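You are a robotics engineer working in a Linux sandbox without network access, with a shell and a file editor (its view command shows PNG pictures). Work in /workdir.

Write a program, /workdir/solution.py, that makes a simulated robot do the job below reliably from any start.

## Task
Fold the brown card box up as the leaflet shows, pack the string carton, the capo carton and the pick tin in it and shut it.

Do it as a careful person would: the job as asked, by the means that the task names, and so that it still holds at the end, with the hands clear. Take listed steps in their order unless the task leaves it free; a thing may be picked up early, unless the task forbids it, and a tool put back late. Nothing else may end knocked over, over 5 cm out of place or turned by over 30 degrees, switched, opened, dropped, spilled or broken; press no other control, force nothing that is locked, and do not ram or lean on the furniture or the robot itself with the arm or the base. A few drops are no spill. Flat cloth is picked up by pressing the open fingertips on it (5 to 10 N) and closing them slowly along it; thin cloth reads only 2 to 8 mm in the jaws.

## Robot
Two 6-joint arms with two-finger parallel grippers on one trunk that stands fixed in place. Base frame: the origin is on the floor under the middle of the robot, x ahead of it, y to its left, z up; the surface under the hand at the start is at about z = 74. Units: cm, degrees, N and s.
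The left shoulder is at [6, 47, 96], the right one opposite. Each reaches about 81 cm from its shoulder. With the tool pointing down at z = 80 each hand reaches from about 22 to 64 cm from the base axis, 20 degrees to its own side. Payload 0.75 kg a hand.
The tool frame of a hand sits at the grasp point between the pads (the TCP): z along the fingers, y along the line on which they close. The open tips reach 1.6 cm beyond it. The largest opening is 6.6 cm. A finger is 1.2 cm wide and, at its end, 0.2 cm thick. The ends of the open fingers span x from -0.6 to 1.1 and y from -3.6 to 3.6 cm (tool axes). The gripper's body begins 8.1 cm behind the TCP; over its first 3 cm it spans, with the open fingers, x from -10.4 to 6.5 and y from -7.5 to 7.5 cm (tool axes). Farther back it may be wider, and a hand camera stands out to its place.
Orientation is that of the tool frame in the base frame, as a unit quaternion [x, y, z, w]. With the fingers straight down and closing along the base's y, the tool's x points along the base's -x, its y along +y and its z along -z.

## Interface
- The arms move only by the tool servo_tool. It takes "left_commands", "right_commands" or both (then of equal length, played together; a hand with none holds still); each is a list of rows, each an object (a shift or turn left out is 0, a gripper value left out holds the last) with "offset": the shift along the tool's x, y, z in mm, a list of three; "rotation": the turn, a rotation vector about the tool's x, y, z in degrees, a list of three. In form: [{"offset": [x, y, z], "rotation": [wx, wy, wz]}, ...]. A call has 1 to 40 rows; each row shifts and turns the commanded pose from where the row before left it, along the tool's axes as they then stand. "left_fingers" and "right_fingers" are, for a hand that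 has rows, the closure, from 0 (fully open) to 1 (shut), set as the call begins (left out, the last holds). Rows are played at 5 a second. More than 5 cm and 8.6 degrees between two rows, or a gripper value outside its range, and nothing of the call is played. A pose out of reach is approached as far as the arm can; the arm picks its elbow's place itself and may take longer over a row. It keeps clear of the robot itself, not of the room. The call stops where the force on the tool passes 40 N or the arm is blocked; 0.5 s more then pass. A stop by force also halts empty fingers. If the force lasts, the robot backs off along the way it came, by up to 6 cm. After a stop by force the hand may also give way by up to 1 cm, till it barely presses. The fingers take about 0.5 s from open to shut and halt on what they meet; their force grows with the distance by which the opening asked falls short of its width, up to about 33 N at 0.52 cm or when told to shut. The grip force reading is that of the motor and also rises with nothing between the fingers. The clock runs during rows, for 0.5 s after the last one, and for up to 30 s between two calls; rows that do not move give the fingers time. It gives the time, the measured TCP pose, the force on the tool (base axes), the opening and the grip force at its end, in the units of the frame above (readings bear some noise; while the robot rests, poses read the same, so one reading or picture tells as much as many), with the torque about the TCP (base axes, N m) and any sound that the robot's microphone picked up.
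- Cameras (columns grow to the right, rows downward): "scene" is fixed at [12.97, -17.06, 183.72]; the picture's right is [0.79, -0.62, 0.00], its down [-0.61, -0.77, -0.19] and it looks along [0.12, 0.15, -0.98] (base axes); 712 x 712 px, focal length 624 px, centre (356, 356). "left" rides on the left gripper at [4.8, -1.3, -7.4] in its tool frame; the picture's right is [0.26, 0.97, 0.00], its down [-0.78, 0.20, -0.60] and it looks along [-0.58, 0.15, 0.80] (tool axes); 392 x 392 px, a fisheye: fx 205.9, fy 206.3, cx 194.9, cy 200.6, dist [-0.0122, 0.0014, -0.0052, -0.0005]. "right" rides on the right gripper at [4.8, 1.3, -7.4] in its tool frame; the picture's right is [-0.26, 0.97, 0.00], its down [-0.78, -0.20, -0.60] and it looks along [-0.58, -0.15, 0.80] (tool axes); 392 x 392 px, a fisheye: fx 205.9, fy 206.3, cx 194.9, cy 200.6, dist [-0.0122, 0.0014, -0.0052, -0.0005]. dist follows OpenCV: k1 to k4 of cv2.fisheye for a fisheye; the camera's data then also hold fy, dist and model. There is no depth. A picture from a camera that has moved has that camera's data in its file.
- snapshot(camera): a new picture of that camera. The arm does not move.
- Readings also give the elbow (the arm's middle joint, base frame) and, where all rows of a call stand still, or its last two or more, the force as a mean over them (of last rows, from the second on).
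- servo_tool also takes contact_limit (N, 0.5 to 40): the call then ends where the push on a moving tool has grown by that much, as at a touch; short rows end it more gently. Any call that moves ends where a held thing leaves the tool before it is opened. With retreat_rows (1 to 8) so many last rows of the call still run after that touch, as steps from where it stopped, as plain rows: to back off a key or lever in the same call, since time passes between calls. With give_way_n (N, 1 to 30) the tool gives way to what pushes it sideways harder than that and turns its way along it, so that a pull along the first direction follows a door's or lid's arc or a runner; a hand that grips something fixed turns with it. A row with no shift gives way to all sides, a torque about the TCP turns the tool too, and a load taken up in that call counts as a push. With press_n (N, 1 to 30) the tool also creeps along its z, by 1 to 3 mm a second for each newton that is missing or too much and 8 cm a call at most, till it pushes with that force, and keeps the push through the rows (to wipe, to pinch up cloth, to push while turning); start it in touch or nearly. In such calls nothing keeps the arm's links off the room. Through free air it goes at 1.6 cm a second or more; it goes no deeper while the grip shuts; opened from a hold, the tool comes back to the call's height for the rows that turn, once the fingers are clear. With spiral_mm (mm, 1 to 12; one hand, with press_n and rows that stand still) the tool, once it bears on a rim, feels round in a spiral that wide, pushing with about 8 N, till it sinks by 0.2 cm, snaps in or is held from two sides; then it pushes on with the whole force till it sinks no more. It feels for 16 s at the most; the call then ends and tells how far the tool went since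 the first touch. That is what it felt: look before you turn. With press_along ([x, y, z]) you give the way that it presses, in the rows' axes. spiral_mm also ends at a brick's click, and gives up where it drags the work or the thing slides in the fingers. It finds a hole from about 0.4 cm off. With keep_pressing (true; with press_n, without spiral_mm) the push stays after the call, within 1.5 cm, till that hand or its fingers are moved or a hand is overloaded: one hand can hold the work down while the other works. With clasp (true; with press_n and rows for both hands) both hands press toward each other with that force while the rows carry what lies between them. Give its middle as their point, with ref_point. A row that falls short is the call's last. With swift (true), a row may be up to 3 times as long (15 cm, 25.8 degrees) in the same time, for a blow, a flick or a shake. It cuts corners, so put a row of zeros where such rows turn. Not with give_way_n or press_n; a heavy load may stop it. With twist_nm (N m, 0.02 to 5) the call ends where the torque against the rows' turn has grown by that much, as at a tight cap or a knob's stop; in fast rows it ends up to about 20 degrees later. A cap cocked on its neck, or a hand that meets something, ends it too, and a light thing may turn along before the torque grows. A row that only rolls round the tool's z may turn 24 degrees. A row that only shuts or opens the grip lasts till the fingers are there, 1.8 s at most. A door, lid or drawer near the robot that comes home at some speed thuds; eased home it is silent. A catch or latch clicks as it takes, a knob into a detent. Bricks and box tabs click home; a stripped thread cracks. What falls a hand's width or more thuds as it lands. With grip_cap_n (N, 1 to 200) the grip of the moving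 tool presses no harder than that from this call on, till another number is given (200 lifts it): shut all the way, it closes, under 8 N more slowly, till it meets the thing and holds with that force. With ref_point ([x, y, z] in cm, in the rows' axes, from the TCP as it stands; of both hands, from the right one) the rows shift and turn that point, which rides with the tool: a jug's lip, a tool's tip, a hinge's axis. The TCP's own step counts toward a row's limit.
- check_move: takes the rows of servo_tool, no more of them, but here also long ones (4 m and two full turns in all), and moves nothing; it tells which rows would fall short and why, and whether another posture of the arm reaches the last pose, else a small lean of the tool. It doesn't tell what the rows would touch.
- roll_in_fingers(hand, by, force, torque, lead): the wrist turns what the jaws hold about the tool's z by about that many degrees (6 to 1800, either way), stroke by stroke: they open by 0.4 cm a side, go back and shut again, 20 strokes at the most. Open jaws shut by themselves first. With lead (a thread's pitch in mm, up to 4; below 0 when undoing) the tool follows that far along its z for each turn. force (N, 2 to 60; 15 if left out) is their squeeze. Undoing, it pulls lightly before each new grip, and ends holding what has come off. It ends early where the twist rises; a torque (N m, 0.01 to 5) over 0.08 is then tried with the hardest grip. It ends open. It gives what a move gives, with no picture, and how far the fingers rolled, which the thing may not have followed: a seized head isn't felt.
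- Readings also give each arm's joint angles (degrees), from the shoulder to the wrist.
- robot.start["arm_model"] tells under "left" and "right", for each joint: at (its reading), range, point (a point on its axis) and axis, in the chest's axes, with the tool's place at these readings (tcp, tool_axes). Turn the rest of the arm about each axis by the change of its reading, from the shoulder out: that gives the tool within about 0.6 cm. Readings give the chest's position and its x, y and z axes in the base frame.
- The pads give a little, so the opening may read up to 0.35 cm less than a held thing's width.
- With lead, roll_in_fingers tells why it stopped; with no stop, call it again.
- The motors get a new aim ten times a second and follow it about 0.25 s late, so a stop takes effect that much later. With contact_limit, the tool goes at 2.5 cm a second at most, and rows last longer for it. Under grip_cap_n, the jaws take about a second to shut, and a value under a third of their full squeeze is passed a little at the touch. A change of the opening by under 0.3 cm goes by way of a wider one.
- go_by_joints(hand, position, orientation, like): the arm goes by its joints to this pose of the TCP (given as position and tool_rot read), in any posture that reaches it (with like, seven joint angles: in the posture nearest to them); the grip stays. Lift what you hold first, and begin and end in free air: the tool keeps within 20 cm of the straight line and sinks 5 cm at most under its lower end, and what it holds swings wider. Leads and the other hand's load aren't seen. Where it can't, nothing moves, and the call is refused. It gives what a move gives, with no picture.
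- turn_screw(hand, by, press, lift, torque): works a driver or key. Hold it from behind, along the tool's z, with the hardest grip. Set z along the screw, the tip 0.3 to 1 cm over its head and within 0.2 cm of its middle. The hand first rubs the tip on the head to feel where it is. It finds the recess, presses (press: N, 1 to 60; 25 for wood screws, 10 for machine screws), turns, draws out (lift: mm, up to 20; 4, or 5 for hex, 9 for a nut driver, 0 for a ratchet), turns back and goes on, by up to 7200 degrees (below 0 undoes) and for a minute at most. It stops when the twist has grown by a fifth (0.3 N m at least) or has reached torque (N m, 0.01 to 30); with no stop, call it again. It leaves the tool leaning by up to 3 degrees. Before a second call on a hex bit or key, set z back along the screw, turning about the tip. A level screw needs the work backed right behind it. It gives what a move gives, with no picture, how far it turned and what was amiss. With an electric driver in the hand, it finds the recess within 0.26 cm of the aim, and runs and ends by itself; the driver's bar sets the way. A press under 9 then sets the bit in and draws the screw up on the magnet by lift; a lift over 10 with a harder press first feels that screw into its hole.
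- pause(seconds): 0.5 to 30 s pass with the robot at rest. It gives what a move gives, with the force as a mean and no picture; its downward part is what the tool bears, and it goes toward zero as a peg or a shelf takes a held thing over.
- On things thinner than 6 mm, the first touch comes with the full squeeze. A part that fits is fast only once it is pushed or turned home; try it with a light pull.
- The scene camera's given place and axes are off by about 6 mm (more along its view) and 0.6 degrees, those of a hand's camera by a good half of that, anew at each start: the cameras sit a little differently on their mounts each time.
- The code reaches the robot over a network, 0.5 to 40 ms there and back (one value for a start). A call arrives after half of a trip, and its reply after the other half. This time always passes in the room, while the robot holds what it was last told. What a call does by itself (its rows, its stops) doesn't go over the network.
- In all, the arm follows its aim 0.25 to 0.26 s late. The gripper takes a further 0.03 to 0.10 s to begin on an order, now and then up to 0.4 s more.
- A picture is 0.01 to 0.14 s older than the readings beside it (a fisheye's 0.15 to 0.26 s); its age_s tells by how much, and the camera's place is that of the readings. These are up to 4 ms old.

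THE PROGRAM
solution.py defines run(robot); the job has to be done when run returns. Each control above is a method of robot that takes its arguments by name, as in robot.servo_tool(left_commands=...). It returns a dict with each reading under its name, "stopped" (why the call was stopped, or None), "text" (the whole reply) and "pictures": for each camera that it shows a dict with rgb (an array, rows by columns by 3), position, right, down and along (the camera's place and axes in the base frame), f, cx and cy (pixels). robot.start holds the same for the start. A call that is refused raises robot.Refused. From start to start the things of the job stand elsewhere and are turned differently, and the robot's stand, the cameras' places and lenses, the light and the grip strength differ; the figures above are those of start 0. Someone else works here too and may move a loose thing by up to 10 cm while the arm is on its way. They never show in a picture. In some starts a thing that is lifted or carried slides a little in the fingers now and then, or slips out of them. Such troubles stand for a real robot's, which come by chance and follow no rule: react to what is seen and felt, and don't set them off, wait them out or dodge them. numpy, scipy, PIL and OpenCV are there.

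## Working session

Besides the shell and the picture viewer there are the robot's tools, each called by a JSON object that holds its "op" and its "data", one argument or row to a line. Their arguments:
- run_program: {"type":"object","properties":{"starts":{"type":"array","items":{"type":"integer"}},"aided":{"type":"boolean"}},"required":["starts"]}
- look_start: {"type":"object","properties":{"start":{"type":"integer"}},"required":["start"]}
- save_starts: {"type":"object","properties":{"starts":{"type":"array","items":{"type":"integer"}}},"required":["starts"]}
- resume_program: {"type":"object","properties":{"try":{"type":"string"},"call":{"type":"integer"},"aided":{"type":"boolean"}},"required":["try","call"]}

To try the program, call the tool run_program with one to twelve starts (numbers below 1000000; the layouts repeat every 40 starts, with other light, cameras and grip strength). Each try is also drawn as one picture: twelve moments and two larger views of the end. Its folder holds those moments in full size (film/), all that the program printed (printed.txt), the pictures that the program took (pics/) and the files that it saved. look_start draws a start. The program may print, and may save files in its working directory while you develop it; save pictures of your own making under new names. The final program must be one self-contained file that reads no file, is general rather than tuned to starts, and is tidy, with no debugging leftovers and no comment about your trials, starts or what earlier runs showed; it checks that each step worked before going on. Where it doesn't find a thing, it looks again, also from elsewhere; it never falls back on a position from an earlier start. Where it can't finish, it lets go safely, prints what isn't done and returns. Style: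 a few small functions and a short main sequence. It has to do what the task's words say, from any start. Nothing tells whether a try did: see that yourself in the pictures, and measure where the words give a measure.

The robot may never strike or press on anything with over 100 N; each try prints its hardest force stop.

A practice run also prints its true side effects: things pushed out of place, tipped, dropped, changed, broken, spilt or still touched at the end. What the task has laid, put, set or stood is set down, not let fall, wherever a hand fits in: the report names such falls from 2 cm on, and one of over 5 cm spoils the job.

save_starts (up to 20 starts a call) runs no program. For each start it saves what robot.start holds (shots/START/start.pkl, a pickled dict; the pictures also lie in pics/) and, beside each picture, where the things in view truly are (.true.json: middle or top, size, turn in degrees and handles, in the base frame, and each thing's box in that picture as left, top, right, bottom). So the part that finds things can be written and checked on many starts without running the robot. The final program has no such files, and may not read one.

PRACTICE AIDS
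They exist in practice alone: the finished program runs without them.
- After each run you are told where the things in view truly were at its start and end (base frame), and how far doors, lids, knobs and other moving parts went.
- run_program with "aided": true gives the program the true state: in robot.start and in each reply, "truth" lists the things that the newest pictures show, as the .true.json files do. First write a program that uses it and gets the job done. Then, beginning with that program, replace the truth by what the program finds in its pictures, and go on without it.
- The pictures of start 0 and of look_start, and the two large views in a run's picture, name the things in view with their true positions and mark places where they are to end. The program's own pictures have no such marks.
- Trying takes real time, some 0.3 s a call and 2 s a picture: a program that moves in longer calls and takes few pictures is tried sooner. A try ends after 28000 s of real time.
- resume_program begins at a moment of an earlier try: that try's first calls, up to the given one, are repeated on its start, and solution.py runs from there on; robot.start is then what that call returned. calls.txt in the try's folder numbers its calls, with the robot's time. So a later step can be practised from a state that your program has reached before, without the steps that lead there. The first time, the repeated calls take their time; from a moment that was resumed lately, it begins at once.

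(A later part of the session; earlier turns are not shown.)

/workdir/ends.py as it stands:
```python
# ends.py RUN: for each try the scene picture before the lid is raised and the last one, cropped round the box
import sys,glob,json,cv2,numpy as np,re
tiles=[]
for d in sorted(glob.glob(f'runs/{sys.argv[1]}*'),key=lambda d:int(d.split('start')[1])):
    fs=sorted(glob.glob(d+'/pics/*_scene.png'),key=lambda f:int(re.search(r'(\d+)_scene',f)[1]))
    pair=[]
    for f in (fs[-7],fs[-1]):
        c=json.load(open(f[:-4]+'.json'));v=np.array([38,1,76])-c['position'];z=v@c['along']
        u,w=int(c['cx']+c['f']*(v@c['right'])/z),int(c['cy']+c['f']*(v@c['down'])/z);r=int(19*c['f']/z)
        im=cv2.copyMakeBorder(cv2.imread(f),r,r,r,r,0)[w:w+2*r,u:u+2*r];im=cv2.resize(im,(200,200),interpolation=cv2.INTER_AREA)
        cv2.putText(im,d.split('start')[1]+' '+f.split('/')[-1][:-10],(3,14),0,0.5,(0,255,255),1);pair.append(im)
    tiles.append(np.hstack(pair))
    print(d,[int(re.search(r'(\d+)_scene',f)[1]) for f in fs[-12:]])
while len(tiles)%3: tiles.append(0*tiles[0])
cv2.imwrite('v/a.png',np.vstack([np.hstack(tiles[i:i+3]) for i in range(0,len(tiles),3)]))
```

{"op": "run_program", "data": {
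  "starts": [162,174,185,176,160,163,167,169,173,179]
}}

```text
start 162: the program ran to its end; ended at 1252 s after 620 calls; force stops 0; side effects: none; picture: runs/093_start162/film.png
truly, at the start (base frame, cm): brown card box middle [43.7, -1.6, 74.1], turned -170.0 degrees; string carton middle [66.7, -38.9, 74.8], turned 163.0 degrees; brown card box inside top [43.8, -1.7, 74.3], turned -170.0 degrees; capo carton middle [38.4, -46.3, 74.8], turned -89.0 degrees; pick tin middle [47.9, 29.0, 74.8], turned 5.0 degrees; brown card box right lid wing middle [36.7, -25.7, 74.1], turned to 0.0 degrees (shut 90.0, open 0.0); brown card box lid middle [47.7, -23.3, 74.1], turned to 0.0 degrees (shut 90.0, open 0.0); brown card box lid flap middle [49.6, -33.5, 74.1], turned to 0.0 degrees (shut 90.0, open 0.0); brown card box right back ear middle [33.6, -14.9, 74.1], turned to 0.0 degrees (shut 90.0, open 0.0); brown card box back wall middle [45.8, -12.7, 74.1], turned to -0.0 degrees (shut 90.0, open 0.0); brown card box right front ear middle [29.6, 7.3, 74.1], turned to -0.0 degrees (shut 90.0, open 0.0); brown card box right side middle [31.6, -3.8, 74.1], turned to 0.0 degrees (shut 90.0, open 0.0); brown card box left lid wing middle [58.8, -21.7, 74.1], turned to 0.0 degrees (shut 90.0, open 0.0); brown card box front wall middle [41.7, 9.6, 74.1], turned to -0.0 degrees (shut 90.0, open 0.0); brown card box wall top middle [41.2, 12.5, 74.1], turned to -0.0 degrees (shut 90.0, open 0.0); brown card box inner wall middle [40.6, 15.4, 74.1], turned to -0.0 degrees (shut 90.0, open 0.0)
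truly, at the end (base frame, cm): brown card box middle [38.1, 2.2, 74.1], turned -174.0 degrees; brown card box inside top [38.1, 2.1, 74.3], turned -174.0 degrees; brown card box wall top middle [37.2, 10.5, 79.5], turned to 78.8 degrees (shut 90.0, open 0.0); brown card box front wall middle [37.1, 10.9, 76.8], turned to 89.6 degrees (shut 90.0, open 0.0); brown card box inner wall middle [37.2, 10.1, 77.0], turned to 100.3 degrees (shut 90.0, open 0.0); brown card box lid flap middle [37.3, 9.7, 76.7], turned to 85.9 degrees (shut 90.0, open 0.0); brown card box right back ear middle [32.3, -6.8, 76.8], turned to 90.2 degrees (shut 90.0, open 0.0); brown card box back wall middle [39.0, -6.5, 76.8], turned to 87.8 degrees (shut 90.0, open 0.0); brown card box lid middle [38.1, 1.5, 79.2], turned to 94.0 degrees (shut 90.0, open 0.0); brown card box right side middle [28.5, 1.2, 76.8], turned to 89.7 degrees (shut 90.0, open 0.0); brown card box right lid wing middle [29.0, 0.8, 77.1], turned to 91.4 degrees (shut 90.0, open 0.0); brown card box left side middle [47.7, 3.3, 76.8], turned to 89.7 degrees (shut 90.0, open 0.0)
truly, parts that move: brown card box right lid wing turns from 90 (shut) to 0 (open) degrees: 0 at the start, 0 to 163.3 on the way, 91.4 at the end; brown card box lid turns from 90 (shut) to 0 (open) degrees: 0 at the start, -1.1 to 94 on the way, 94 at the end; brown card box lid flap turns from 90 (shut) to 0 (open) degrees: 0 at the start, 0 to 124.7 on the way, 85.9 at the end; brown card box right back ear turns from 90 (shut) to 0 (open) degrees: 0 at the start, -55 to 154.9 on the way, 90.2 at the end; brown card box back wall turns from 90 (shut) to 0 (open) degrees: -0 at the start, -2.1 to 90.6 on the way, 87.8 at the end; brown card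 box right front ear turns from 90 (shut) to 0 (open) degrees: -0 at the start, -55.1 to 151.5 on the way, 89.6 at the end; brown card box right side turns from 90 (shut) to 0 (open) degrees: 0 at the start, -0.5 to 153.8 on the way, 89.7 at the end; brown card box left lid wing turns from 90 (shut) to 0 (open) degrees: 0 at the start, 0 to 163.9 on the way, 93.3 at the end

start 174: the program ran to its end; ended at 1355 s after 681 calls; force stops 0; side effects: none; picture: runs/093_start174/film.png
truly, at the start (base frame, cm): brown card box middle [35.9, -5.9, 74.1], turned -12.0 degrees; string carton middle [45.7, -42.0, 74.8], turned -5.0 degrees; brown card box inside top [35.9, -5.7, 74.3], turned -12.0 degrees; capo carton middle [44.6, -32.0, 74.8], turned 171.0 degrees; pick tin middle [24.2, 37.5, 74.8], turned 167.0 degrees; brown card box back wall middle [38.3, 5.2, 74.1], turned to -0.0 degrees (shut 90.0, open 0.0); brown card box left back ear middle [26.2, 7.7, 74.1], turned to 0.0 degrees (shut 90.0, open 0.0); brown card box lid middle [40.5, 15.8, 74.1], turned to 0.0 degrees (shut 90.0, open 0.0); brown card box left lid wing middle [29.5, 18.5, 74.1], turned to 0.0 degrees (shut 90.0, open 0.0); brown card box left side middle [23.9, -3.3, 74.1], turned to 0.0 degrees (shut 90.0, open 0.0); brown card box right back ear middle [50.3, 2.6, 74.1], turned to 0.0 degrees (shut 90.0, open 0.0); brown card box right lid wing middle [51.6, 13.8, 74.1], turned to 0.0 degrees (shut 90.0, open 0.0); brown card box right side middle [48.0, -8.4, 74.1], turned to 0.0 degrees (shut 90.0, open 0.0); brown card box lid flap middle [42.6, 25.9, 74.1], turned to 0.0 degrees (shut 90.0, open 0.0); brown card box inner wall middle [32.3, -22.7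, 74.1], turned to -0.0 degrees (shut 90.0, open 0.0); brown card box right front ear middle [45.6, -19.4, 74.1], turned to -0.0 degrees (shut 90.0, open 0.0)
truly, at the end (base frame, cm): brown card box middle [37.7, -2.4, 74.1], turned -6.0 degrees; string carton middle [33.9, -4.0, 75.1], turned 84.0 degrees; brown card box inside top [37.7, -2.2, 74.3], turned -6.0 degrees; capo carton middle [41.1, -5.2, 75.1], turned 84.0 degrees; pick tin middle [40.6, 2.6, 75.1], turned 71.0 degrees; brown card box wall top middle [36.8, -10.7, 79.5], turned to 80.9 degrees (shut 90.0, open 0.0); brown card box left front ear middle [30.1, -10.0, 76.8], turned to 89.6 degrees (shut 90.0, open 0.0); brown card box front wall middle [36.8, -11.0, 76.8], turned to 89.5 degrees (shut 90.0, open 0.0); brown card box inner wall middle [36.8, -10.3, 76.9], turned to 98.2 degrees (shut 90.0, open 0.0); brown card box lid flap middle [36.9, -9.8, 76.9], turned to 86.5 degrees (shut 90.0, open 0.0); brown card box left back ear middle [31.8, 6.6, 76.8], turned to 90.0 degrees (shut 90.0, open 0.0); brown card box back wall middle [38.6, 6.4, 76.8], turned to 87.7 degrees (shut 90.0, open 0.0); brown card box lid middle [37.7, -1.7, 79.3], turned to 93.3 degrees (shut 90.0, open 0.0); brown card box right back ear middle [45.2, 5.2, 76.8], turned to 89.7 degrees (shut 90.0, open 0.0); brown card box left lid wing middle [28.5, -1.0, 77.2], turned to 89.9 degrees (shut 90.0, open 0.0); brown card box left side middle [28.0, -1.4, 76.8], turned to 89.6 degrees (shut 90.0, open 0.0)
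truly, parts that move: brown card box back wall turns from 90 (shut) to 0 (open) degrees: -0 at the start, -1.8 to 90.5 on the way, 87.7 at the end; brown card box left back ear turns from 90 (shut) to 0 (open) degrees: 0 at the start, -27.9 to 155.2 on the way, 90 at the end; brown card box lid turns from 90 (shut) to 0 (open) degrees: 0 at the start, -0.7 to 93.3 on the way, 93.3 at the end; brown card box left lid wing turns from 90 (shut) to 0 (open) degrees: 0 at the start, 0 to 168.5 on the way, 89.9 at the end; brown card box left side turns from 90 (shut) to 0 (open) degrees: 0 at the start, 0 to 146.8 on the way, 89.6 at the end; brown card box right back ear turns from 90 (shut) to 0 (open) degrees: 0 at the start, -32.8 to 154.2 on the way, 89.7 at the end; brown card box right lid wing turns from 90 (shut) to 0 (open) degrees: 0 at the start, 0 to 161.4 on the way, 95.1 at the end; brown card box right side turns from 90 (shut) to 0 (open) degrees: 0 at the start, 0 to 148.1 on the way, 88.8 at the end

start 185: the program ran to its end; ended at 1171 s after 594 calls; force stops 0; side effects: none; picture: runs/093_start185/film.png
truly, at the start (base frame, cm): brown card box middle [33.7, 2.7, 74.1], turned -3.0 degrees; string carton middle [33.0, -28.5, 74.8], turned -39.0 degrees; brown card box inside top [33.7, 2.8, 74.3], turned -3.0 degrees; capo carton middle [52.5, -23.6, 74.8], turned -113.0 degrees; pick tin middle [29.6, 43.8, 74.8], turned 123.0 degrees; brown card box wall top middle [32.9, -11.6, 74.1], turned to -0.0 degrees (shut 90.0, open 0.0); brown card box front wall middle [33.0, -8.6, 74.1], turned to -0.0 degrees (shut 90.0, open 0.0); brown card box left back ear middle [22.1, 14.6, 74.1], turned to 0.0 degrees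 (shut 90.0, open 0.0); brown card box left side middle [21.4, 3.4, 74.1], turned to 0.0 degrees (shut 90.0, open 0.0); brown card box left front ear middle [20.8, -7.9, 74.1], turned to -0.0 degrees (shut 90.0, open 0.0); brown card box inner wall middle [32.7, -14.6, 74.1], turned to -0.0 degrees (shut 90.0, open 0.0); brown card box back wall middle [34.4, 14.0, 74.1], turned to -0.0 degrees (shut 90.0, open 0.0); brown card box left lid wing middle [23.8, 25.8, 74.1], turned to 0.0 degrees (shut 90.0, open 0.0); brown card box lid middle [35.0, 24.8, 74.1], turned to 0.0 degrees (shut 90.0, open 0.0); brown card box right front ear middle [45.3, -9.3, 74.1], turned to -0.0 degrees (shut 90.0, open 0.0); brown card box right back ear middle [46.6, 13.2, 74.1], turned to 0.0 degrees (shut 90.0, open 0.0)
truly, at the end (base frame, cm): brown card box middle [38.1, -1.3, 74.1], turned -6.0 degrees; string carton middle [34.2, -2.9, 75.1], turned 84.0 degrees; brown card box inside top [38.1, -1.2, 74.3], turned -6.0 degrees; capo carton middle [41.5, -4.4, 75.1], turned 84.0 degrees; pick tin middle [40.9, 3.1, 75.1], turned 26.0 degrees; brown card box wall top middle [37.2, -9.6, 79.5], turned to 79.2 degrees (shut 90.0, open 0.0); brown card box left front ear middle [30.5, -8.9, 76.8], turned to 89.6 degrees (shut 90.0, open 0.0); brown card box front wall middle [37.2, -10.0, 76.8], turned to 89.6 degrees (shut 90.0, open 0.0); brown card box inner wall middle [37.3, -9.3, 77.0], turned to 99.9 degrees (shut 90.0, open 0.0); brown card box lid flap middle [37.3, -8.8, 76.6], turned to 85.3 degrees (shut 90.0, open 0.0); brown card box left back ear middle [32.3, 7.7, 76.8], turned to 89.8 degrees (shut 90.0, open 0.0); brown card box back wall middle [39.1, 7.4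, 76.8], turned to 87.8 degrees (shut 90.0, open 0.0); brown card box lid middle [38.2, -0.6, 79.1], turned to 94.5 degrees (shut 90.0, open 0.0); brown card box right back ear middle [45.7, 6.2, 76.8], turned to 89.5 degrees (shut 90.0, open 0.0); brown card box left side middle [28.5, -0.3, 76.8], turned to 89.7 degrees (shut 90.0, open 0.0); brown card box left lid wing middle [29.1, 0.1, 77.0], turned to 91.0 degrees (shut 90.0, open 0.0)
truly, parts that move: brown card box wall top turns from 90 (shut) to 0 (open) degrees: -0 at the start, -0.8 to 81.9 on the way, 79.2 at the end; brown card box front wall turns from 90 (shut) to 0 (open) degrees: -0 at the start, -0.2 to 91.1 on the way, 89.6 at the end; brown card box left back ear turns from 90 (shut) to 0 (open) degrees: 0 at the start, -47.4 to 155.3 on the way, 89.8 at the end; brown card box left side turns from 90 (shut) to 0 (open) degrees: 0 at the start, 0 to 151.6 on the way, 89.7 at the end; brown card box left front ear turns from 90 (shut) to 0 (open) degrees: -0 at the start, -47.5 to 151.7 on the way, 89.6 at the end; brown card box inner wall turns from 90 (shut) to 0 (open) degrees: -0 at the start, -0 to 126.1 on the way, 99.9 at the end; brown card box back wall turns from 90 (shut) to 0 (open) degrees: -0 at the start, -2 to 90.6 on the way, 87.8 at the end; brown card box left lid wing turns from 90 (shut) to 0 (open) degrees: 0 at the start, 0 to 165.4 on the way, 91 at the end

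start 176: the program ran to its end; ended at 1208 s after 601 calls; force stops 0; side effects: none; picture: runs/093_start176/film.png
truly, at the start (base frame, cm): brown card box middle [45.0, 5.3, 74.1], turned 168.0 degrees; string carton middle [37.2, -41.7, 74.8], turned 23.0 degrees; brown card box inside top [45.0, 5.1, 74.3], turned 168.0 degrees; capo carton middle [51.8, -40.0, 74.8], turned 154.0 degrees; pick tin middle [48.0, 35.5, 74.8], turned -82.0 degrees; brown card box right side middle [32.9, 7.8, 74.1], turned to 0.0 degrees (shut 90.0, open 0.0); brown card box lid flap middle [38.3, -26.5, 74.1], turned to 0.0 degrees (shut 90.0, open 0.0); brown card box right back ear middle [30.6, -3.2, 74.1], turned to 0.0 degrees (shut 90.0, open 0.0); brown card box right front ear middle [35.2, 18.8, 74.1], turned to -0.0 degrees (shut 90.0, open 0.0); brown card box lid middle [40.5, -16.3, 74.1], turned to 0.0 degrees (shut 90.0, open 0.0); brown card box back wall middle [42.7, -5.8, 74.1], turned to -0.0 degrees (shut 90.0, open 0.0); brown card box front wall middle [47.3, 16.4, 74.1], turned to -0.0 degrees (shut 90.0, open 0.0); brown card box right lid wing middle [29.4, -14.4, 74.1], turned to 0.0 degrees (shut 90.0, open 0.0); brown card box wall top middle [47.9, 19.3, 74.1], turned to -0.0 degrees (shut 90.0, open 0.0); brown card box left lid wing middle [51.4, -19.0, 74.1], turned to 0.0 degrees (shut 90.0, open 0.0); brown card box inner wall middle [48.5, 22.2, 74.1], turned to -0.0 degrees (shut 90.0, open 0.0)
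truly, at the end (base frame, cm): brown card box middle [38.2, 1.9, 74.1], turned -174.0 degrees; brown card box inside top [38.2, 1.7, 74.3], turned -174.0 degrees; brown card box wall top middle [37.3, 10.2, 79.5], turned to 78.7 degrees (shut 90.0, open 0.0); brown card box front wall middle [37.3, 10.5, 76.8], turned to 89.6 degrees (shut 90.0, open 0.0); brown card box inner wall middle [37.3, 9.8, 77.0], turned to 100.4 degrees (shut 90.0, open 0.0); brown card box lid flap middle [37.4, 9.4, 77.2], turned to 87.1 degrees (shut 90.0, open 0.0); brown card box right back ear middle [32.4, -7.1, 76.8], turned to 89.9 degrees (shut 90.0, open 0.0); brown card box back wall middle [39.1, -6.8, 76.8], turned to 87.7 degrees (shut 90.0, open 0.0); brown card box lid middle [38.3, 1.2, 79.4], turned to 92.6 degrees (shut 90.0, open 0.0); brown card box right lid wing middle [29.1, 0.6, 77.3], turned to 90.1 degrees (shut 90.0, open 0.0); brown card box right side middle [28.6, 0.9, 76.8], turned to 89.6 degrees (shut 90.0, open 0.0); brown card box left side middle [47.8, 2.9, 76.8], turned to 89.5 degrees (shut 90.0, open 0.0)
truly, parts that move: brown card box right side turns from 90 (shut) to 0 (open) degrees: 0 at the start, 0 to 151.6 on the way, 89.6 at the end; brown card box lid flap turns from 90 (shut) to 0 (open) degrees: 0 at the start, 0 to 122.3 on the way, 87.1 at the end; brown card box right back ear turns from 90 (shut) to 0 (open) degrees: 0 at the start, -47.4 to 154.9 on the way, 89.9 at the end; brown card box right front ear turns from 90 (shut) to 0 (open) degrees: -0 at the start, -47.5 to 151.2 on the way, 89.6 at the end; brown card box lid turns from 90 (shut) to 0 (open) degrees: 0 at the start, -0.6 to 92.6 on the way, 92.6 at the end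; brown card box back wall turns from 90 (shut) to 0 (open) degrees: -0 at the start, -1.6 to 90.6 on the way, 87.7 at the end; brown card box front wall turns from 90 (shut) to 0 (open) degrees: -0 at the start, -2.7 to 91.3 on the way, 89.6 at the end; brown card box right lid wing turns from 90 (shut) to 0 (open) degrees: 0 at the start, 0 to 162.8 on the way, 90.1 at the end

start 160: the program ran to its end; ended at 1312 s after 658 calls; force stops 0; side effects: none; picture: runs/093_start160/film.png
truly, at the start (base frame, cm): brown card box middle [38.9, 8.9, 74.1], turned 173.0 degrees; string carton middle [43.3, -36.3, 74.8], turned 113.0 degrees; brown card box inside top [38.8, 8.7, 74.3], turned 173.0 degrees; capo carton middle [38.9, -47.2, 74.8], turned -163.0 degrees; pick tin middle [26.8, 33.0, 74.8], turned -159.0 degrees; brown card box lid middle [36.0, -13.0, 74.1], turned to 0.0 degrees (shut 90.0, open 0.0); brown card box right side middle [26.6, 10.5, 74.1], turned to 0.0 degrees (shut 90.0, open 0.0); brown card box right lid wing middle [24.8, -11.9, 74.1], turned to 0.0 degrees (shut 90.0, open 0.0); brown card box lid flap middle [34.7, -23.3, 74.1], turned to 0.0 degrees (shut 90.0, open 0.0); brown card box right front ear middle [28.1, 21.7, 74.1], turned to -0.0 degrees (shut 90.0, open 0.0); brown card box front wall middle [40.3, 20.1, 74.1], turned to -0.0 degrees (shut 90.0, open 0.0); brown card box wall top middle [40.7, 23.1, 74.1], turned to -0.0 degrees (shut 90.0, open 0.0); brown card box back wall middle [37.4, -2.3, 74.1], turned to -0.0 degrees (shut 90.0, open 0.0); brown card box right back ear middle [25.2, -0.7, 74.1], turned to 0.0 degrees (shut 90.0, open 0.0); brown card box inner wall middle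 [41.1, 26.0, 74.1], turned to -0.0 degrees (shut 90.0, open 0.0); brown card box left lid wing middle [47.1, -14.8, 74.1], turned to 0.0 degrees (shut 90.0, open 0.0)
truly, at the end (base frame, cm): brown card box middle [37.5, 2.9, 74.1], turned -174.0 degrees; brown card box inside top [37.5, 2.8, 74.3], turned -174.0 degrees; brown card box wall top middle [36.6, 11.2, 79.5], turned to 79.2 degrees (shut 90.0, open 0.0); brown card box front wall middle [36.6, 11.6, 76.8], turned to 89.6 degrees (shut 90.0, open 0.0); brown card box inner wall middle [36.6, 10.8, 77.0], turned to 99.9 degrees (shut 90.0, open 0.0); brown card box lid flap middle [36.7, 10.4, 77.0], turned to 86.6 degrees (shut 90.0, open 0.0); brown card box right back ear middle [31.6, -6.1, 76.8], turned to 89.8 degrees (shut 90.0, open 0.0); brown card box back wall middle [38.4, -5.8, 76.8], turned to 87.7 degrees (shut 90.0, open 0.0); brown card box lid middle [37.5, 2.2, 79.3], turned to 93.2 degrees (shut 90.0, open 0.0); brown card box right lid wing middle [28.4, 1.6, 77.3], turned to 90.4 degrees (shut 90.0, open 0.0); brown card box right side middle [27.9, 1.9, 76.8], turned to 89.7 degrees (shut 90.0, open 0.0); brown card box left side middle [47.1, 3.9, 76.8], turned to 89.6 degrees (shut 90.0, open 0.0); leaflet middle [66.6, -8.9, 87.3], turned -91.0 degrees
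truly, parts that move: brown card box lid turns from 90 (shut) to 0 (open) degrees: 0 at the start, -0.6 to 93.5 on the way, 93.2 at the end; brown card box right side turns from 90 (shut) to 0 (open) degrees: 0 at the start, 0 to 150.5 on the way, 89.7 at the end; brown card box right lid wing turns from 90 (shut) to 0 (open) degrees: 0 at the start, 0 to 162.4 on the way, 90.4 at the end; brown card box lid flap turns from 90 (shut) to 0 (open) degrees: 0 at the start, 0 to 125.9 on the way, 86.6 at the end; brown card box right front ear turns from 90 (shut) to 0 (open) degrees: -0 at the start, -42.8 to 152.2 on the way, 89.6 at the end; brown card box front wall turns from 90 (shut) to 0 (open) degrees: -0 at the start, -0.2 to 90.7 on the way, 89.6 at the end; brown card box wall top turns from 90 (shut) to 0 (open) degrees: -0 at the start, -1 to 81.1 on the way, 79.2 at the end; brown card box back wall turns from 90 (shut) to 0 (open) degrees: -0 at the start, -1.7 to 90.5 on the way, 87.7 at the end

start 163: the program ran to its end; ended at 1090 s after 541 calls; force stops 0; side effects: none; picture: runs/093_start163/film.png
truly, at the start (base frame, cm): brown card box middle [43.8, 5.5, 74.1], turned 160.0 degrees; string carton middle [37.6, -41.6, 74.8], turned -175.0 degrees; brown card box inside top [43.8, 5.3, 74.3], turned 160.0 degrees; capo carton middle [56.2, -35.4, 74.8], turned -117.0 degrees; pick tin middle [35.1, 37.0, 74.8], turned 98.0 degrees; brown card box lid middle [36.1, -15.2, 74.1], turned to 0.0 degrees (shut 90.0, open 0.0); brown card box right lid wing middle [25.4, -11.6, 74.1], turned to 0.0 degrees (shut 90.0, open 0.0); brown card box right side middle [32.3, 9.8, 74.1], turned to 0.0 degrees (shut 90.0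, open 0.0); brown card box lid flap middle [32.5, -24.9, 74.1], turned to 0.0 degrees (shut 90.0, open 0.0); brown card box back wall middle [39.9, -5.1, 74.1], turned to -0.0 degrees (shut 90.0, open 0.0); brown card box right front ear middle [36.2, 20.3, 74.1], turned to -0.0 degrees (shut 90.0, open 0.0); brown card box right back ear middle [28.4, -0.7, 74.1], turned to 0.0 degrees (shut 90.0, open 0.0); brown card box left lid wing middle [46.5, -19.5, 74.1], turned to 0.0 degrees (shut 90.0, open 0.0); brown card box front wall middle [47.8, 16.1, 74.1], turned to -0.0 degrees (shut 90.0, open 0.0); brown card box wall top middle [48.8, 18.9, 74.1], turned to -0.0 degrees (shut 90.0, open 0.0); brown card box left back ear middle [51.4, -9.3, 74.1], turned to 0.0 degrees (shut 90.0, open 0.0)
truly, at the end (base frame, cm): brown card box middle [37.6, 2.3, 74.1], turned -174.0 degrees; brown card box inside top [37.6, 2.2, 74.3], turned -174.0 degrees; brown card box wall top middle [36.8, 10.6, 79.5], turned to 78.9 degrees (shut 90.0, open 0.0); brown card box front wall middle [36.7, 11.0, 76.8], turned to 89.6 degrees (shut 90.0, open 0.0); brown card box inner wall middle [36.8, 10.3, 77.0], turned to 100.2 degrees (shut 90.0, open 0.0); brown card box lid flap middle [36.8, 9.8, 76.8], turned to 85.9 degrees (shut 90.0, open 0.0); brown card box right back ear middle [31.8, -6.6, 76.8], turned to 90.0 degrees (shut 90.0, open 0.0); brown card box back wall middle [38.5, -6.4, 76.8], turned to 87.8 degrees (shut 90.0, open 0.0); brown card box lid middle [37.7, 1.6, 79.2], turned to 93.9 degrees (shut 90.0, open 0.0); brown card box right side middle [28.0, 1.3, 76.8], turned to 89.7 degrees (shut 90.0, open 0.0); brown card box right lid wing middle [28.5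, 1.0, 77.1], turned to 89.9 degrees (shut 90.0, open 0.0); brown card box left side middle [47.2, 3.3, 76.8], turned to 89.7 degrees (shut 90.0, open 0.0)
truly, parts that move: brown card box lid turns from 90 (shut) to 0 (open) degrees: 0 at the start, -0.8 to 94 on the way, 93.9 at the end; brown card box right lid wing turns from 90 (shut) to 0 (open) degrees: 0 at the start, 0 to 157.8 on the way, 89.9 at the end; brown card box right side turns from 90 (shut) to 0 (open) degrees: 0 at the start, 0 to 151.7 on the way, 89.7 at the end; brown card box lid flap turns from 90 (shut) to 0 (open) degrees: 0 at the start, 0 to 124 on the way, 85.9 at the end; brown card box back wall turns from 90 (shut) to 0 (open) degrees: -0 at the start, -2.1 to 90.6 on the way, 87.8 at the end; brown card box right front ear turns from 90 (shut) to 0 (open) degrees: -0 at the start, -47.6 to 152.2 on the way, 89.6 at the end; brown card box right back ear turns from 90 (shut) to 0 (open) degrees: 0 at the start, -47.5 to 155.4 on the way, 90 at the end; brown card box left lid wing turns from 90 (shut) to 0 (open) degrees: 0 at the start, 0 to 161.9 on the way, 91.7 at the end

start 167: the program ran to its end; ended at 1188 s after 608 calls; force stops 0; side effects: none; picture: runs/093_start167/film.png
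truly, at the start (base frame, cm): brown card box middle [36.5, 3.8, 74.1], turned 170.0 degrees; string carton middle [35.2, -39.5, 74.8], turned 84.0 degrees; brown card box inside top [36.5, 3.7, 74.3], turned 170.0 degrees; capo carton middle [53.0, -31.2, 74.8], turned 44.0 degrees; pick tin middle [37.0, 47.1, 74.8], turned -154.0 degrees; brown card box lid middle [32.7, -18.0, 74.1], turned to 0.0 degrees (shut 90.0, open 0.0); brown card box back wall middle [34.6, -7.3, 74.1], turned to -0.0 degrees (shut 90.0, open 0.0); brown card box front wall middle [38.5, 15.0, 74.1], turned to -0.0 degrees (shut 90.0, open 0.0); brown card box right lid wing middle [21.5, -16.4, 74.1], turned to 0.0 degrees (shut 90.0, open 0.0); brown card box wall top middle [39.0, 17.9, 74.1], turned to -0.0 degrees (shut 90.0, open 0.0); brown card box left lid wing middle [43.7, -20.3, 74.1], turned to 0.0 degrees (shut 90.0, open 0.0); brown card box right side middle [24.4, 5.9, 74.1], turned to -0.0 degrees (shut 90.0, open 0.0); brown card box right front ear middle [26.3, 17.0, 74.1], turned to -0.0 degrees (shut 90.0, open 0.0); brown card box lid flap middle [30.9, -28.2, 74.1], turned to 0.0 degrees (shut 90.0, open 0.0); brown card box right back ear middle [22.4, -5.1, 74.1], turned to 0.0 degrees (shut 90.0, open 0.0); brown card box inner wall middle [39.5, 20.8, 74.1], turned to -0.0 degrees (shut 90.0, open 0.0)
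truly, at the end (base frame, cm): brown card box middle [38.4, 2.1, 74.1], turned -174.0 degrees; brown card box inside top [38.4, 2.0, 74.3], turned -174.0 degrees; brown card box wall top middle [37.5, 10.4, 79.5], turned to 78.6 degrees (shut 90.0, open 0.0); brown card box front wall middle [37.5, 10.8, 76.8], turned to 89.6 degrees (shut 90.0, open 0.0); brown card box inner wall middle [37.5, 10.1, 77.0], turned to 100.5 degrees (shut 90.0, open 0.0); brown card box right back ear middle [32.6, -6.9, 76.8], turned to 89.8 degrees (shut 90.0, open 0.0); brown card box back wall middle [39.3, -6.6, 76.8], turned to 87.8 degrees (shut 90.0, open 0.0); brown card box lid middle [38.5, 1.4, 79.2], turned to 94.1 degrees (shut 90.0, open 0.0); brown card box right side middle [28.8, 1.1, 76.8], turned to 89.7 degrees (shut 90.0, open 0.0); brown card box right lid wing middle [29.3, 0.7, 77.1], turned to 90.7 degrees (shut 90.0, open 0.0); brown card box left side middle [48.0, 3.2, 76.8], turned to 89.7 degrees (shut 90.0, open 0.0)
truly, parts that move: brown card box lid turns from 90 (shut) to 0 (open) degrees: 0 at the start, -1.2 to 94.6 on the way, 94.1 at the end; brown card box back wall turns from 90 (shut) to 0 (open) degrees: -0 at the start, -2.1 to 90.6 on the way, 87.8 at the end; brown card box front wall turns from 90 (shut) to 0 (open) degrees: -0 at the start, -0.5 to 90.7 on the way, 89.6 at the end; brown card box right lid wing turns from 90 (shut) to 0 (open) degrees: 0 at the start, 0 to 163.8 on the way, 90.7 at the end; brown card box wall top turns from 90 (shut) to 0 (open) degrees: -0 at the start, -0.3 to 81.3 on the way, 78.6 at the end; brown card box left lid wing turns from 90 (shut) to 0 (open) degrees: 0 at the start, 0 to 162.1 on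 the way, 94.9 at the end; brown card box right side turns from 90 (shut) to 0 (open) degrees: -0 at the start, -0 to 152.2 on the way, 89.7 at the end; brown card box right front ear turns from 90 (shut) to 0 (open) degrees: -0 at the start, -49.5 to 151.7 on the way, 89.6 at the end

start 169: the program ran to its end; ended at 1179 s after 598 calls; force stops 0; side effects: none; picture: runs/093_start169/film.png
truly, at the start (base frame, cm): brown card box middle [39.1, 4.2, 74.1], turned 165.0 degrees; string carton middle [38.8, -42.3, 74.8], turned 120.0 degrees; brown card box inside top [39.0, 4.1, 74.3], turned 165.0 degrees; capo carton middle [50.7, -30.0, 74.8], turned 107.0 degrees; pick tin middle [46.1, 31.6, 74.8], turned 162.0 degrees; brown card box left lid wing middle [44.3, -20.4, 74.1], turned to 0.0 degrees (shut 90.0, open 0.0); brown card box lid middle [33.5, -17.2, 74.1], turned to 0.0 degrees (shut 90.0, open 0.0); brown card box lid flap middle [30.9, -27.2, 74.1], turned to 0.0 degrees (shut 90.0, open 0.0); brown card box left back ear middle [48.2, -9.8, 74.1], turned to 0.0 degrees (shut 90.0, open 0.0); brown card box back wall middle [36.2, -6.7, 74.1], turned to -0.0 degrees (shut 90.0, open 0.0); brown card box right side middle [27.2, 7.3, 74.1], turned to 0.0 degrees (shut 90.0, open 0.0); brown card box right front ear middle [30.0, 18.2, 74.1], turned to -0.0 degrees (shut 90.0, open 0.0); brown card box front wall middle [41.9, 15.2, 74.1], turned to -0.0 degrees (shut 90.0, open 0.0); brown card box wall top middle [42.7, 18.1, 74.1], turned to -0.0 degrees (shut 90.0, open 0.0); brown card box right lid wing middle [22.5, -14.7, 74.1], turned to 0.0 degrees (shut 90.0, open 0.0); brown card box inner wall middle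 [43.4, 20.9, 74.1], turned to -0.0 degrees (shut 90.0, open 0.0)
truly, at the end (base frame, cm): brown card box middle [37.7, 1.6, 74.1], turned -175.0 degrees; brown card box inside top [37.7, 1.4, 74.3], turned -175.0 degrees; brown card box wall top middle [37.0, 9.9, 79.5], turned to 78.8 degrees (shut 90.0, open 0.0); brown card box front wall middle [36.9, 10.2, 76.8], turned to 89.6 degrees (shut 90.0, open 0.0); brown card box inner wall middle [37.0, 9.5, 77.0], turned to 100.3 degrees (shut 90.0, open 0.0); brown card box right back ear middle [31.8, -7.3, 76.8], turned to 90.2 degrees (shut 90.0, open 0.0); brown card box back wall middle [38.5, -7.1, 76.8], turned to 87.8 degrees (shut 90.0, open 0.0); brown card box lid middle [37.8, 0.9, 79.2], turned to 94.1 degrees (shut 90.0, open 0.0); brown card box right side middle [28.1, 0.7, 76.8], turned to 89.7 degrees (shut 90.0, open 0.0); brown card box right lid wing middle [28.6, 0.3, 77.1], turned to 91.2 degrees (shut 90.0, open 0.0); brown card box left side middle [47.3, 2.5, 76.8], turned to 89.7 degrees (shut 90.0, open 0.0)
truly, parts that move: brown card box left lid wing turns from 90 (shut) to 0 (open) degrees: 0 at the start, 0 to 165.2 on the way, 93.7 at the end; brown card box lid turns from 90 (shut) to 0 (open) degrees: 0 at the start, -0.6 to 94.5 on the way, 94.1 at the end; brown card box lid flap turns from 90 (shut) to 0 (open) degrees: 0 at the start, 0 to 127.9 on the way, 85.7 at the end; brown card box left back ear turns from 90 (shut) to 0 (open) degrees: 0 at the start, -27.9 to 154.3 on the way, 90 at the end; brown card box back wall turns from 90 (shut) to 0 (open) degrees: -0 at the start, -1.7 to 90.5 on the way, 87.8 at the end; brown card box right side turns from 90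 (shut) to 0 (open) degrees: 0 at the start, 0 to 147.3 on the way, 89.7 at the end; brown card box right front ear turns from 90 (shut) to 0 (open) degrees: -0 at the start, -29.6 to 152.1 on the way, 89.6 at the end; brown card box front wall turns from 90 (shut) to 0 (open) degrees: -0 at the start, -0.2 to 91.2 on the way, 89.6 at the end

start 173: the program ran to its end; ended at 1249 s after 611 calls; force stops 0; side effects: none; picture: runs/093_start173/film.png
truly, at the start (base frame, cm): brown card box middle [33.8, 1.0, 74.1], turned 178.0 degrees; string carton middle [34.3, -49.1, 74.8], turned 157.0 degrees; brown card box inside top [33.8, 0.8, 74.3], turned 178.0 degrees; capo carton middle [60.5, -40.9, 74.8], turned -138.0 degrees; pick tin middle [40.4, 28.0, 74.8], turned 102.0 degrees; brown card box front wall middle [34.3, 12.3, 74.1], turned to -0.0 degrees (shut 90.0, open 0.0); brown card box left side middle [46.1, 0.5, 74.1], turned to 0.0 degrees (shut 90.0, open 0.0); brown card box wall top middle [34.4, 15.3, 74.1], turned to -0.0 degrees (shut 90.0, open 0.0); brown card box back wall middle [33.3, -10.3, 74.1], turned to -0.0 degrees (shut 90.0, open 0.0); brown card box right side middle [21.5, 1.5, 74.1], turned to 0.0 degrees (shut 90.0, open 0.0); brown card box left front ear middle [46.6, 11.7, 74.1], turned to -0.0 degrees (shut 90.0, open 0.0); brown card box inner wall middle [34.6, 18.2, 74.1], turned to -0.0 degrees (shut 90.0, open 0.0); brown card box right front ear middle [22.0, 12.8, 74.1], turned to -0.0 degrees (shut 90.0, open 0.0); brown card box left back ear middle [45.6, -10.8, 74.1], turned to 0.0 degrees (shut 90.0, open 0.0); leaflet middle [61.1, -4.8, 87.3], turned -93.0 degrees; brown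 card box right back ear middle [21.0, -9.7, 74.1], turned to 0.0 degrees (shut 90.0, open 0.0)
truly, at the end (base frame, cm): brown card box middle [38.8, 2.3, 74.1], turned -173.0 degrees; brown card box inside top [38.9, 2.2, 74.3], turned -173.0 degrees; brown card box wall top middle [37.8, 10.6, 79.5], turned to 78.9 degrees (shut 90.0, open 0.0); brown card box front wall middle [37.8, 10.9, 76.8], turned to 89.6 degrees (shut 90.0, open 0.0); brown card box inner wall middle [37.9, 10.2, 77.0], turned to 100.2 degrees (shut 90.0, open 0.0); brown card box lid flap middle [37.9, 9.8, 77.1], turned to 87.1 degrees (shut 90.0, open 0.0); brown card box right back ear middle [33.2, -6.8, 76.8], turned to 89.9 degrees (shut 90.0, open 0.0); brown card box back wall middle [39.9, -6.4, 76.8], turned to 87.7 degrees (shut 90.0, open 0.0); brown card box lid middle [38.9, 1.6, 79.4], turned to 92.7 degrees (shut 90.0, open 0.0); brown card box right lid wing middle [29.8, 0.8, 77.3], turned to 90.3 degrees (shut 90.0, open 0.0); brown card box right side middle [29.2, 1.1, 76.8], turned to 89.5 degrees (shut 90.0, open 0.0); brown card box left side middle [48.4, 3.5, 76.8], turned to 89.5 degrees (shut 90.0, open 0.0); leaflet middle [62.2, -4.3, 87.3], turned -95.0 degrees
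truly, parts that move: brown card box front wall turns from 90 (shut) to 0 (open) degrees: -0 at the start, -0.5 to 90.9 on the way, 89.6 at the end; brown card box left side turns from 90 (shut) to 0 (open) degrees: 0 at the start, 0 to 146.9 on the way, 89.5 at the end; brown card box wall top turns from 90 (shut) to 0 (open) degrees: -0 at the start, -0.7 to 81.3 on the way, 78.9 at the end; brown card box back wall turns from 90 (shut) to 0 (open) degrees: -0 at the start, -1.7 to 90.5 on the way, 87.7 at the end; brown card box right side turns from 90 (shut) to 0 (open) degrees: 0 at the start, 0 to 150.4 on the way, 89.5 at the end; brown card box left front ear turns from 90 (shut) to 0 (open) degrees: -0 at the start, -27.9 to 152.7 on the way, 89.6 at the end; brown card box inner wall turns from 90 (shut) to 0 (open) degrees: -0 at the start, -0.1 to 125.9 on the way, 100.2 at the end; brown card box right front ear turns from 90 (shut) to 0 (open) degrees: -0 at the start, -43.1 to 151.7 on the way, 89.6 at the end

start 179: the program ran to its end; ended at 1272 s after 624 calls; force stops 1, the hardest at 40 N; side effects: none; picture: runs/093_start179/film.png
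truly, at the start (base frame, cm): brown card box middle [31.0, 19.1, 74.1], turned -171.0 degrees; string carton middle [35.9, -24.0, 74.8], turned 55.0 degrees; brown card box inside top [31.0, 18.9, 74.3], turned -171.0 degrees; capo carton middle [50.3, -23.6, 74.8], turned 177.0 degrees; pick tin middle [39.5, 51.8, 74.8], turned 9.0 degrees; brown card box lid middle [34.4, -2.8, 74.1], turned to 0.0 degrees (shut 90.0, open 0.0); brown card box lid flap middle [36.0, -13.0, 74.1], turned to 0.0 degrees (shut 90.0, open 0.0); brown card box left lid wing middle [45.6, -1.4, 74.1], turned to 0.0 degrees (shut 90.0, open 0.0); brown card box right lid wing middle [23.3, -4.9, 74.1], turned to 0.0 degrees (shut 90.0, open 0.0); brown card box back wall middle [32.8, 7.9, 74.1], turned to -0.0 degrees (shut 90.0, open 0.0); brown card box left front ear middle [41.4, 32.1, 74.1], turned to -0.0 degrees (shut 90.0, open 0.0); brown card box left back ear middle [44.9, 9.9, 74.1], turned to 0.0 degrees (shut 90.0, open 0.0); brown card box right back ear middle [20.6, 6.1, 74.1], turned to 0.0 degrees (shut 90.0, open 0.0); brown card box front wall middle [29.3, 30.3, 74.1], turned to -0.0 degrees (shut 90.0, open 0.0); brown card box wall top middle [28.8, 33.2, 74.1], turned to -0.0 degrees (shut 90.0, open 0.0); brown card box inner wall middle [28.3, 36.1, 74.1], turned to -0.0 degrees (shut 90.0, open 0.0)
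truly, at the end (base frame, cm): brown card box middle [38.2, 0.9, 74.1], turned -175.0 degrees; brown card box inside top [38.2, 0.7, 74.3], turned -175.0 degrees; brown card box wall top middle [37.4, 9.2, 79.5], turned to 80.0 degrees (shut 90.0, open 0.0); brown card box front wall middle [37.4, 9.5, 76.8], turned to 89.6 degrees (shut 90.0, open 0.0); brown card box right back ear middle [32.3, -8.0, 76.8], turned to 89.8 degrees (shut 90.0, open 0.0); brown card box inner wall middle [37.4, 8.8, 77.0], turned to 99.1 degrees (shut 90.0, open 0.0); brown card box lid flap middle [37.5, 8.4, 77.0], turned to 86.8 degrees (shut 90.0, open 0.0); brown card box back wall middle [39.0, -7.8, 76.8], turned to 87.7 degrees (shut 90.0, open 0.0); brown card box lid middle [38.3, 0.2, 79.4], turned to 93.0 degrees (shut 90.0, open 0.0); brown card box right lid wing middle [29.1, -0.4, 77.3], turned to 90.3 degrees (shut 90.0, open 0.0); brown card box right side middle [28.6, 0.0, 76.8], turned to 89.6 degrees (shut 90.0, open 0.0); brown card box left side middle [47.8, 1.8, 76.8], turned to 89.6 degrees (shut 90.0, open 0.0); leaflet middle [62.4, 8.1, 87.3], turned -94.0 degrees
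truly, parts that move: brown card box lid turns from 90 (shut) to 0 (open) degrees: 0 at the start, -0.7 to 93.4 on the way, 93 at the end; brown card box lid flap turns from 90 (shut) to 0 (open) degrees: 0 at the start, 0 to 125.7 on the way, 86.8 at the end; brown card box left lid wing turns from 90 (shut) to 0 (open) degrees: 0 at the start, 0 to 163.2 on the way, 91.8 at the end; brown card box right lid wing turns from 90 (shut) to 0 (open) degrees: 0 at the start, 0 to 162.8 on the way, 90.3 at the end; brown card box back wall turns from 90 (shut) to 0 (open) degrees: -0 at the start, -2.9 to 90.6 on the way, 87.7 at the end; brown card box left front ear turns from 90 (shut) to 0 (open) degrees: -0 at the start, -28.3 to 149.1 on the way, 89.6 at the end; brown card box left back ear turns from 90 (shut) to 0 (open) degrees: 0 at the start, -28.3 to 153.9 on the way, 89.7 at the end; brown card box right back ear turns from 90 (shut) to 0 (open) degrees: 0 at the start, -53 to 154.9 on the way, 89.8 at the end
```

```bash
cd /workdir; cp solution.py old2/solution_093.py; cp -r src old2/src_093; wc -c runs/093_*/printed.txt; python3 ends.py 093; head -5 runs/093_start179/calls.txt | cut -c1-200; grep -il "left the tool" runs/093*/calls.txt; grep -i "stop\|thud" runs/093*/calls.txt | cut -c1-220 | head; ls runs/093_start179
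```

```text
0 runs/093_start160/printed.txt
0 runs/093_start162/printed.txt
0 runs/093_start163/printed.txt
0 runs/093_start167/printed.txt
0 runs/093_start169/printed.txt
0 runs/093_start173/printed.txt
0 runs/093_start174/printed.txt
0 runs/093_start176/printed.txt
0 runs/093_start179/printed.txt
0 runs/093_start185/printed.txt
0 total
runs/093_start160 [597, 615, 624, 628, 632, 635, 640, 651, 660, 663, 671, 692]
runs/093_start162 [564, 575, 584, 588, 592, 595, 600, 612, 621, 624, 632, 653]
runs/093_start163 [491, 499, 508, 512, 516, 519, 524, 533, 542, 545, 552, 573]
runs/093_start167 [555, 565, 574, 578, 582, 585, 590, 601, 610, 613, 619, 640]
runs/093_start169 [543, 554, 564, 568, 572, 575, 581, 591, 600, 603, 611, 632]
runs/093_start173 [559, 569, 579, 583, 587, 590, 595, 605, 614, 617, 625, 646]
runs/093_start174 [627, 644, 653, 657, 661, 664, 669, 679, 688, 691, 697, 715]
runs/093_start176 [544, 554, 564, 568, 572, 575, 580, 592, 601, 604, 612, 633]
runs/093_start179 [575, 583, 593, 597, 601, 604, 609, 619, 628, 631, 639, 660]
runs/093_start185 [537, 545, 554, 558, 562, 565, 571, 583, 592, 595, 603, 624]
1 1.1 s go_by_joints
2 3.1 s go_by_joints
3 3.1 s snapshot
4 5.9 s servo_tool
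5 5.9 s snapshot
calls.txt
film
film.png
pics
printed.txt
solution.py
```

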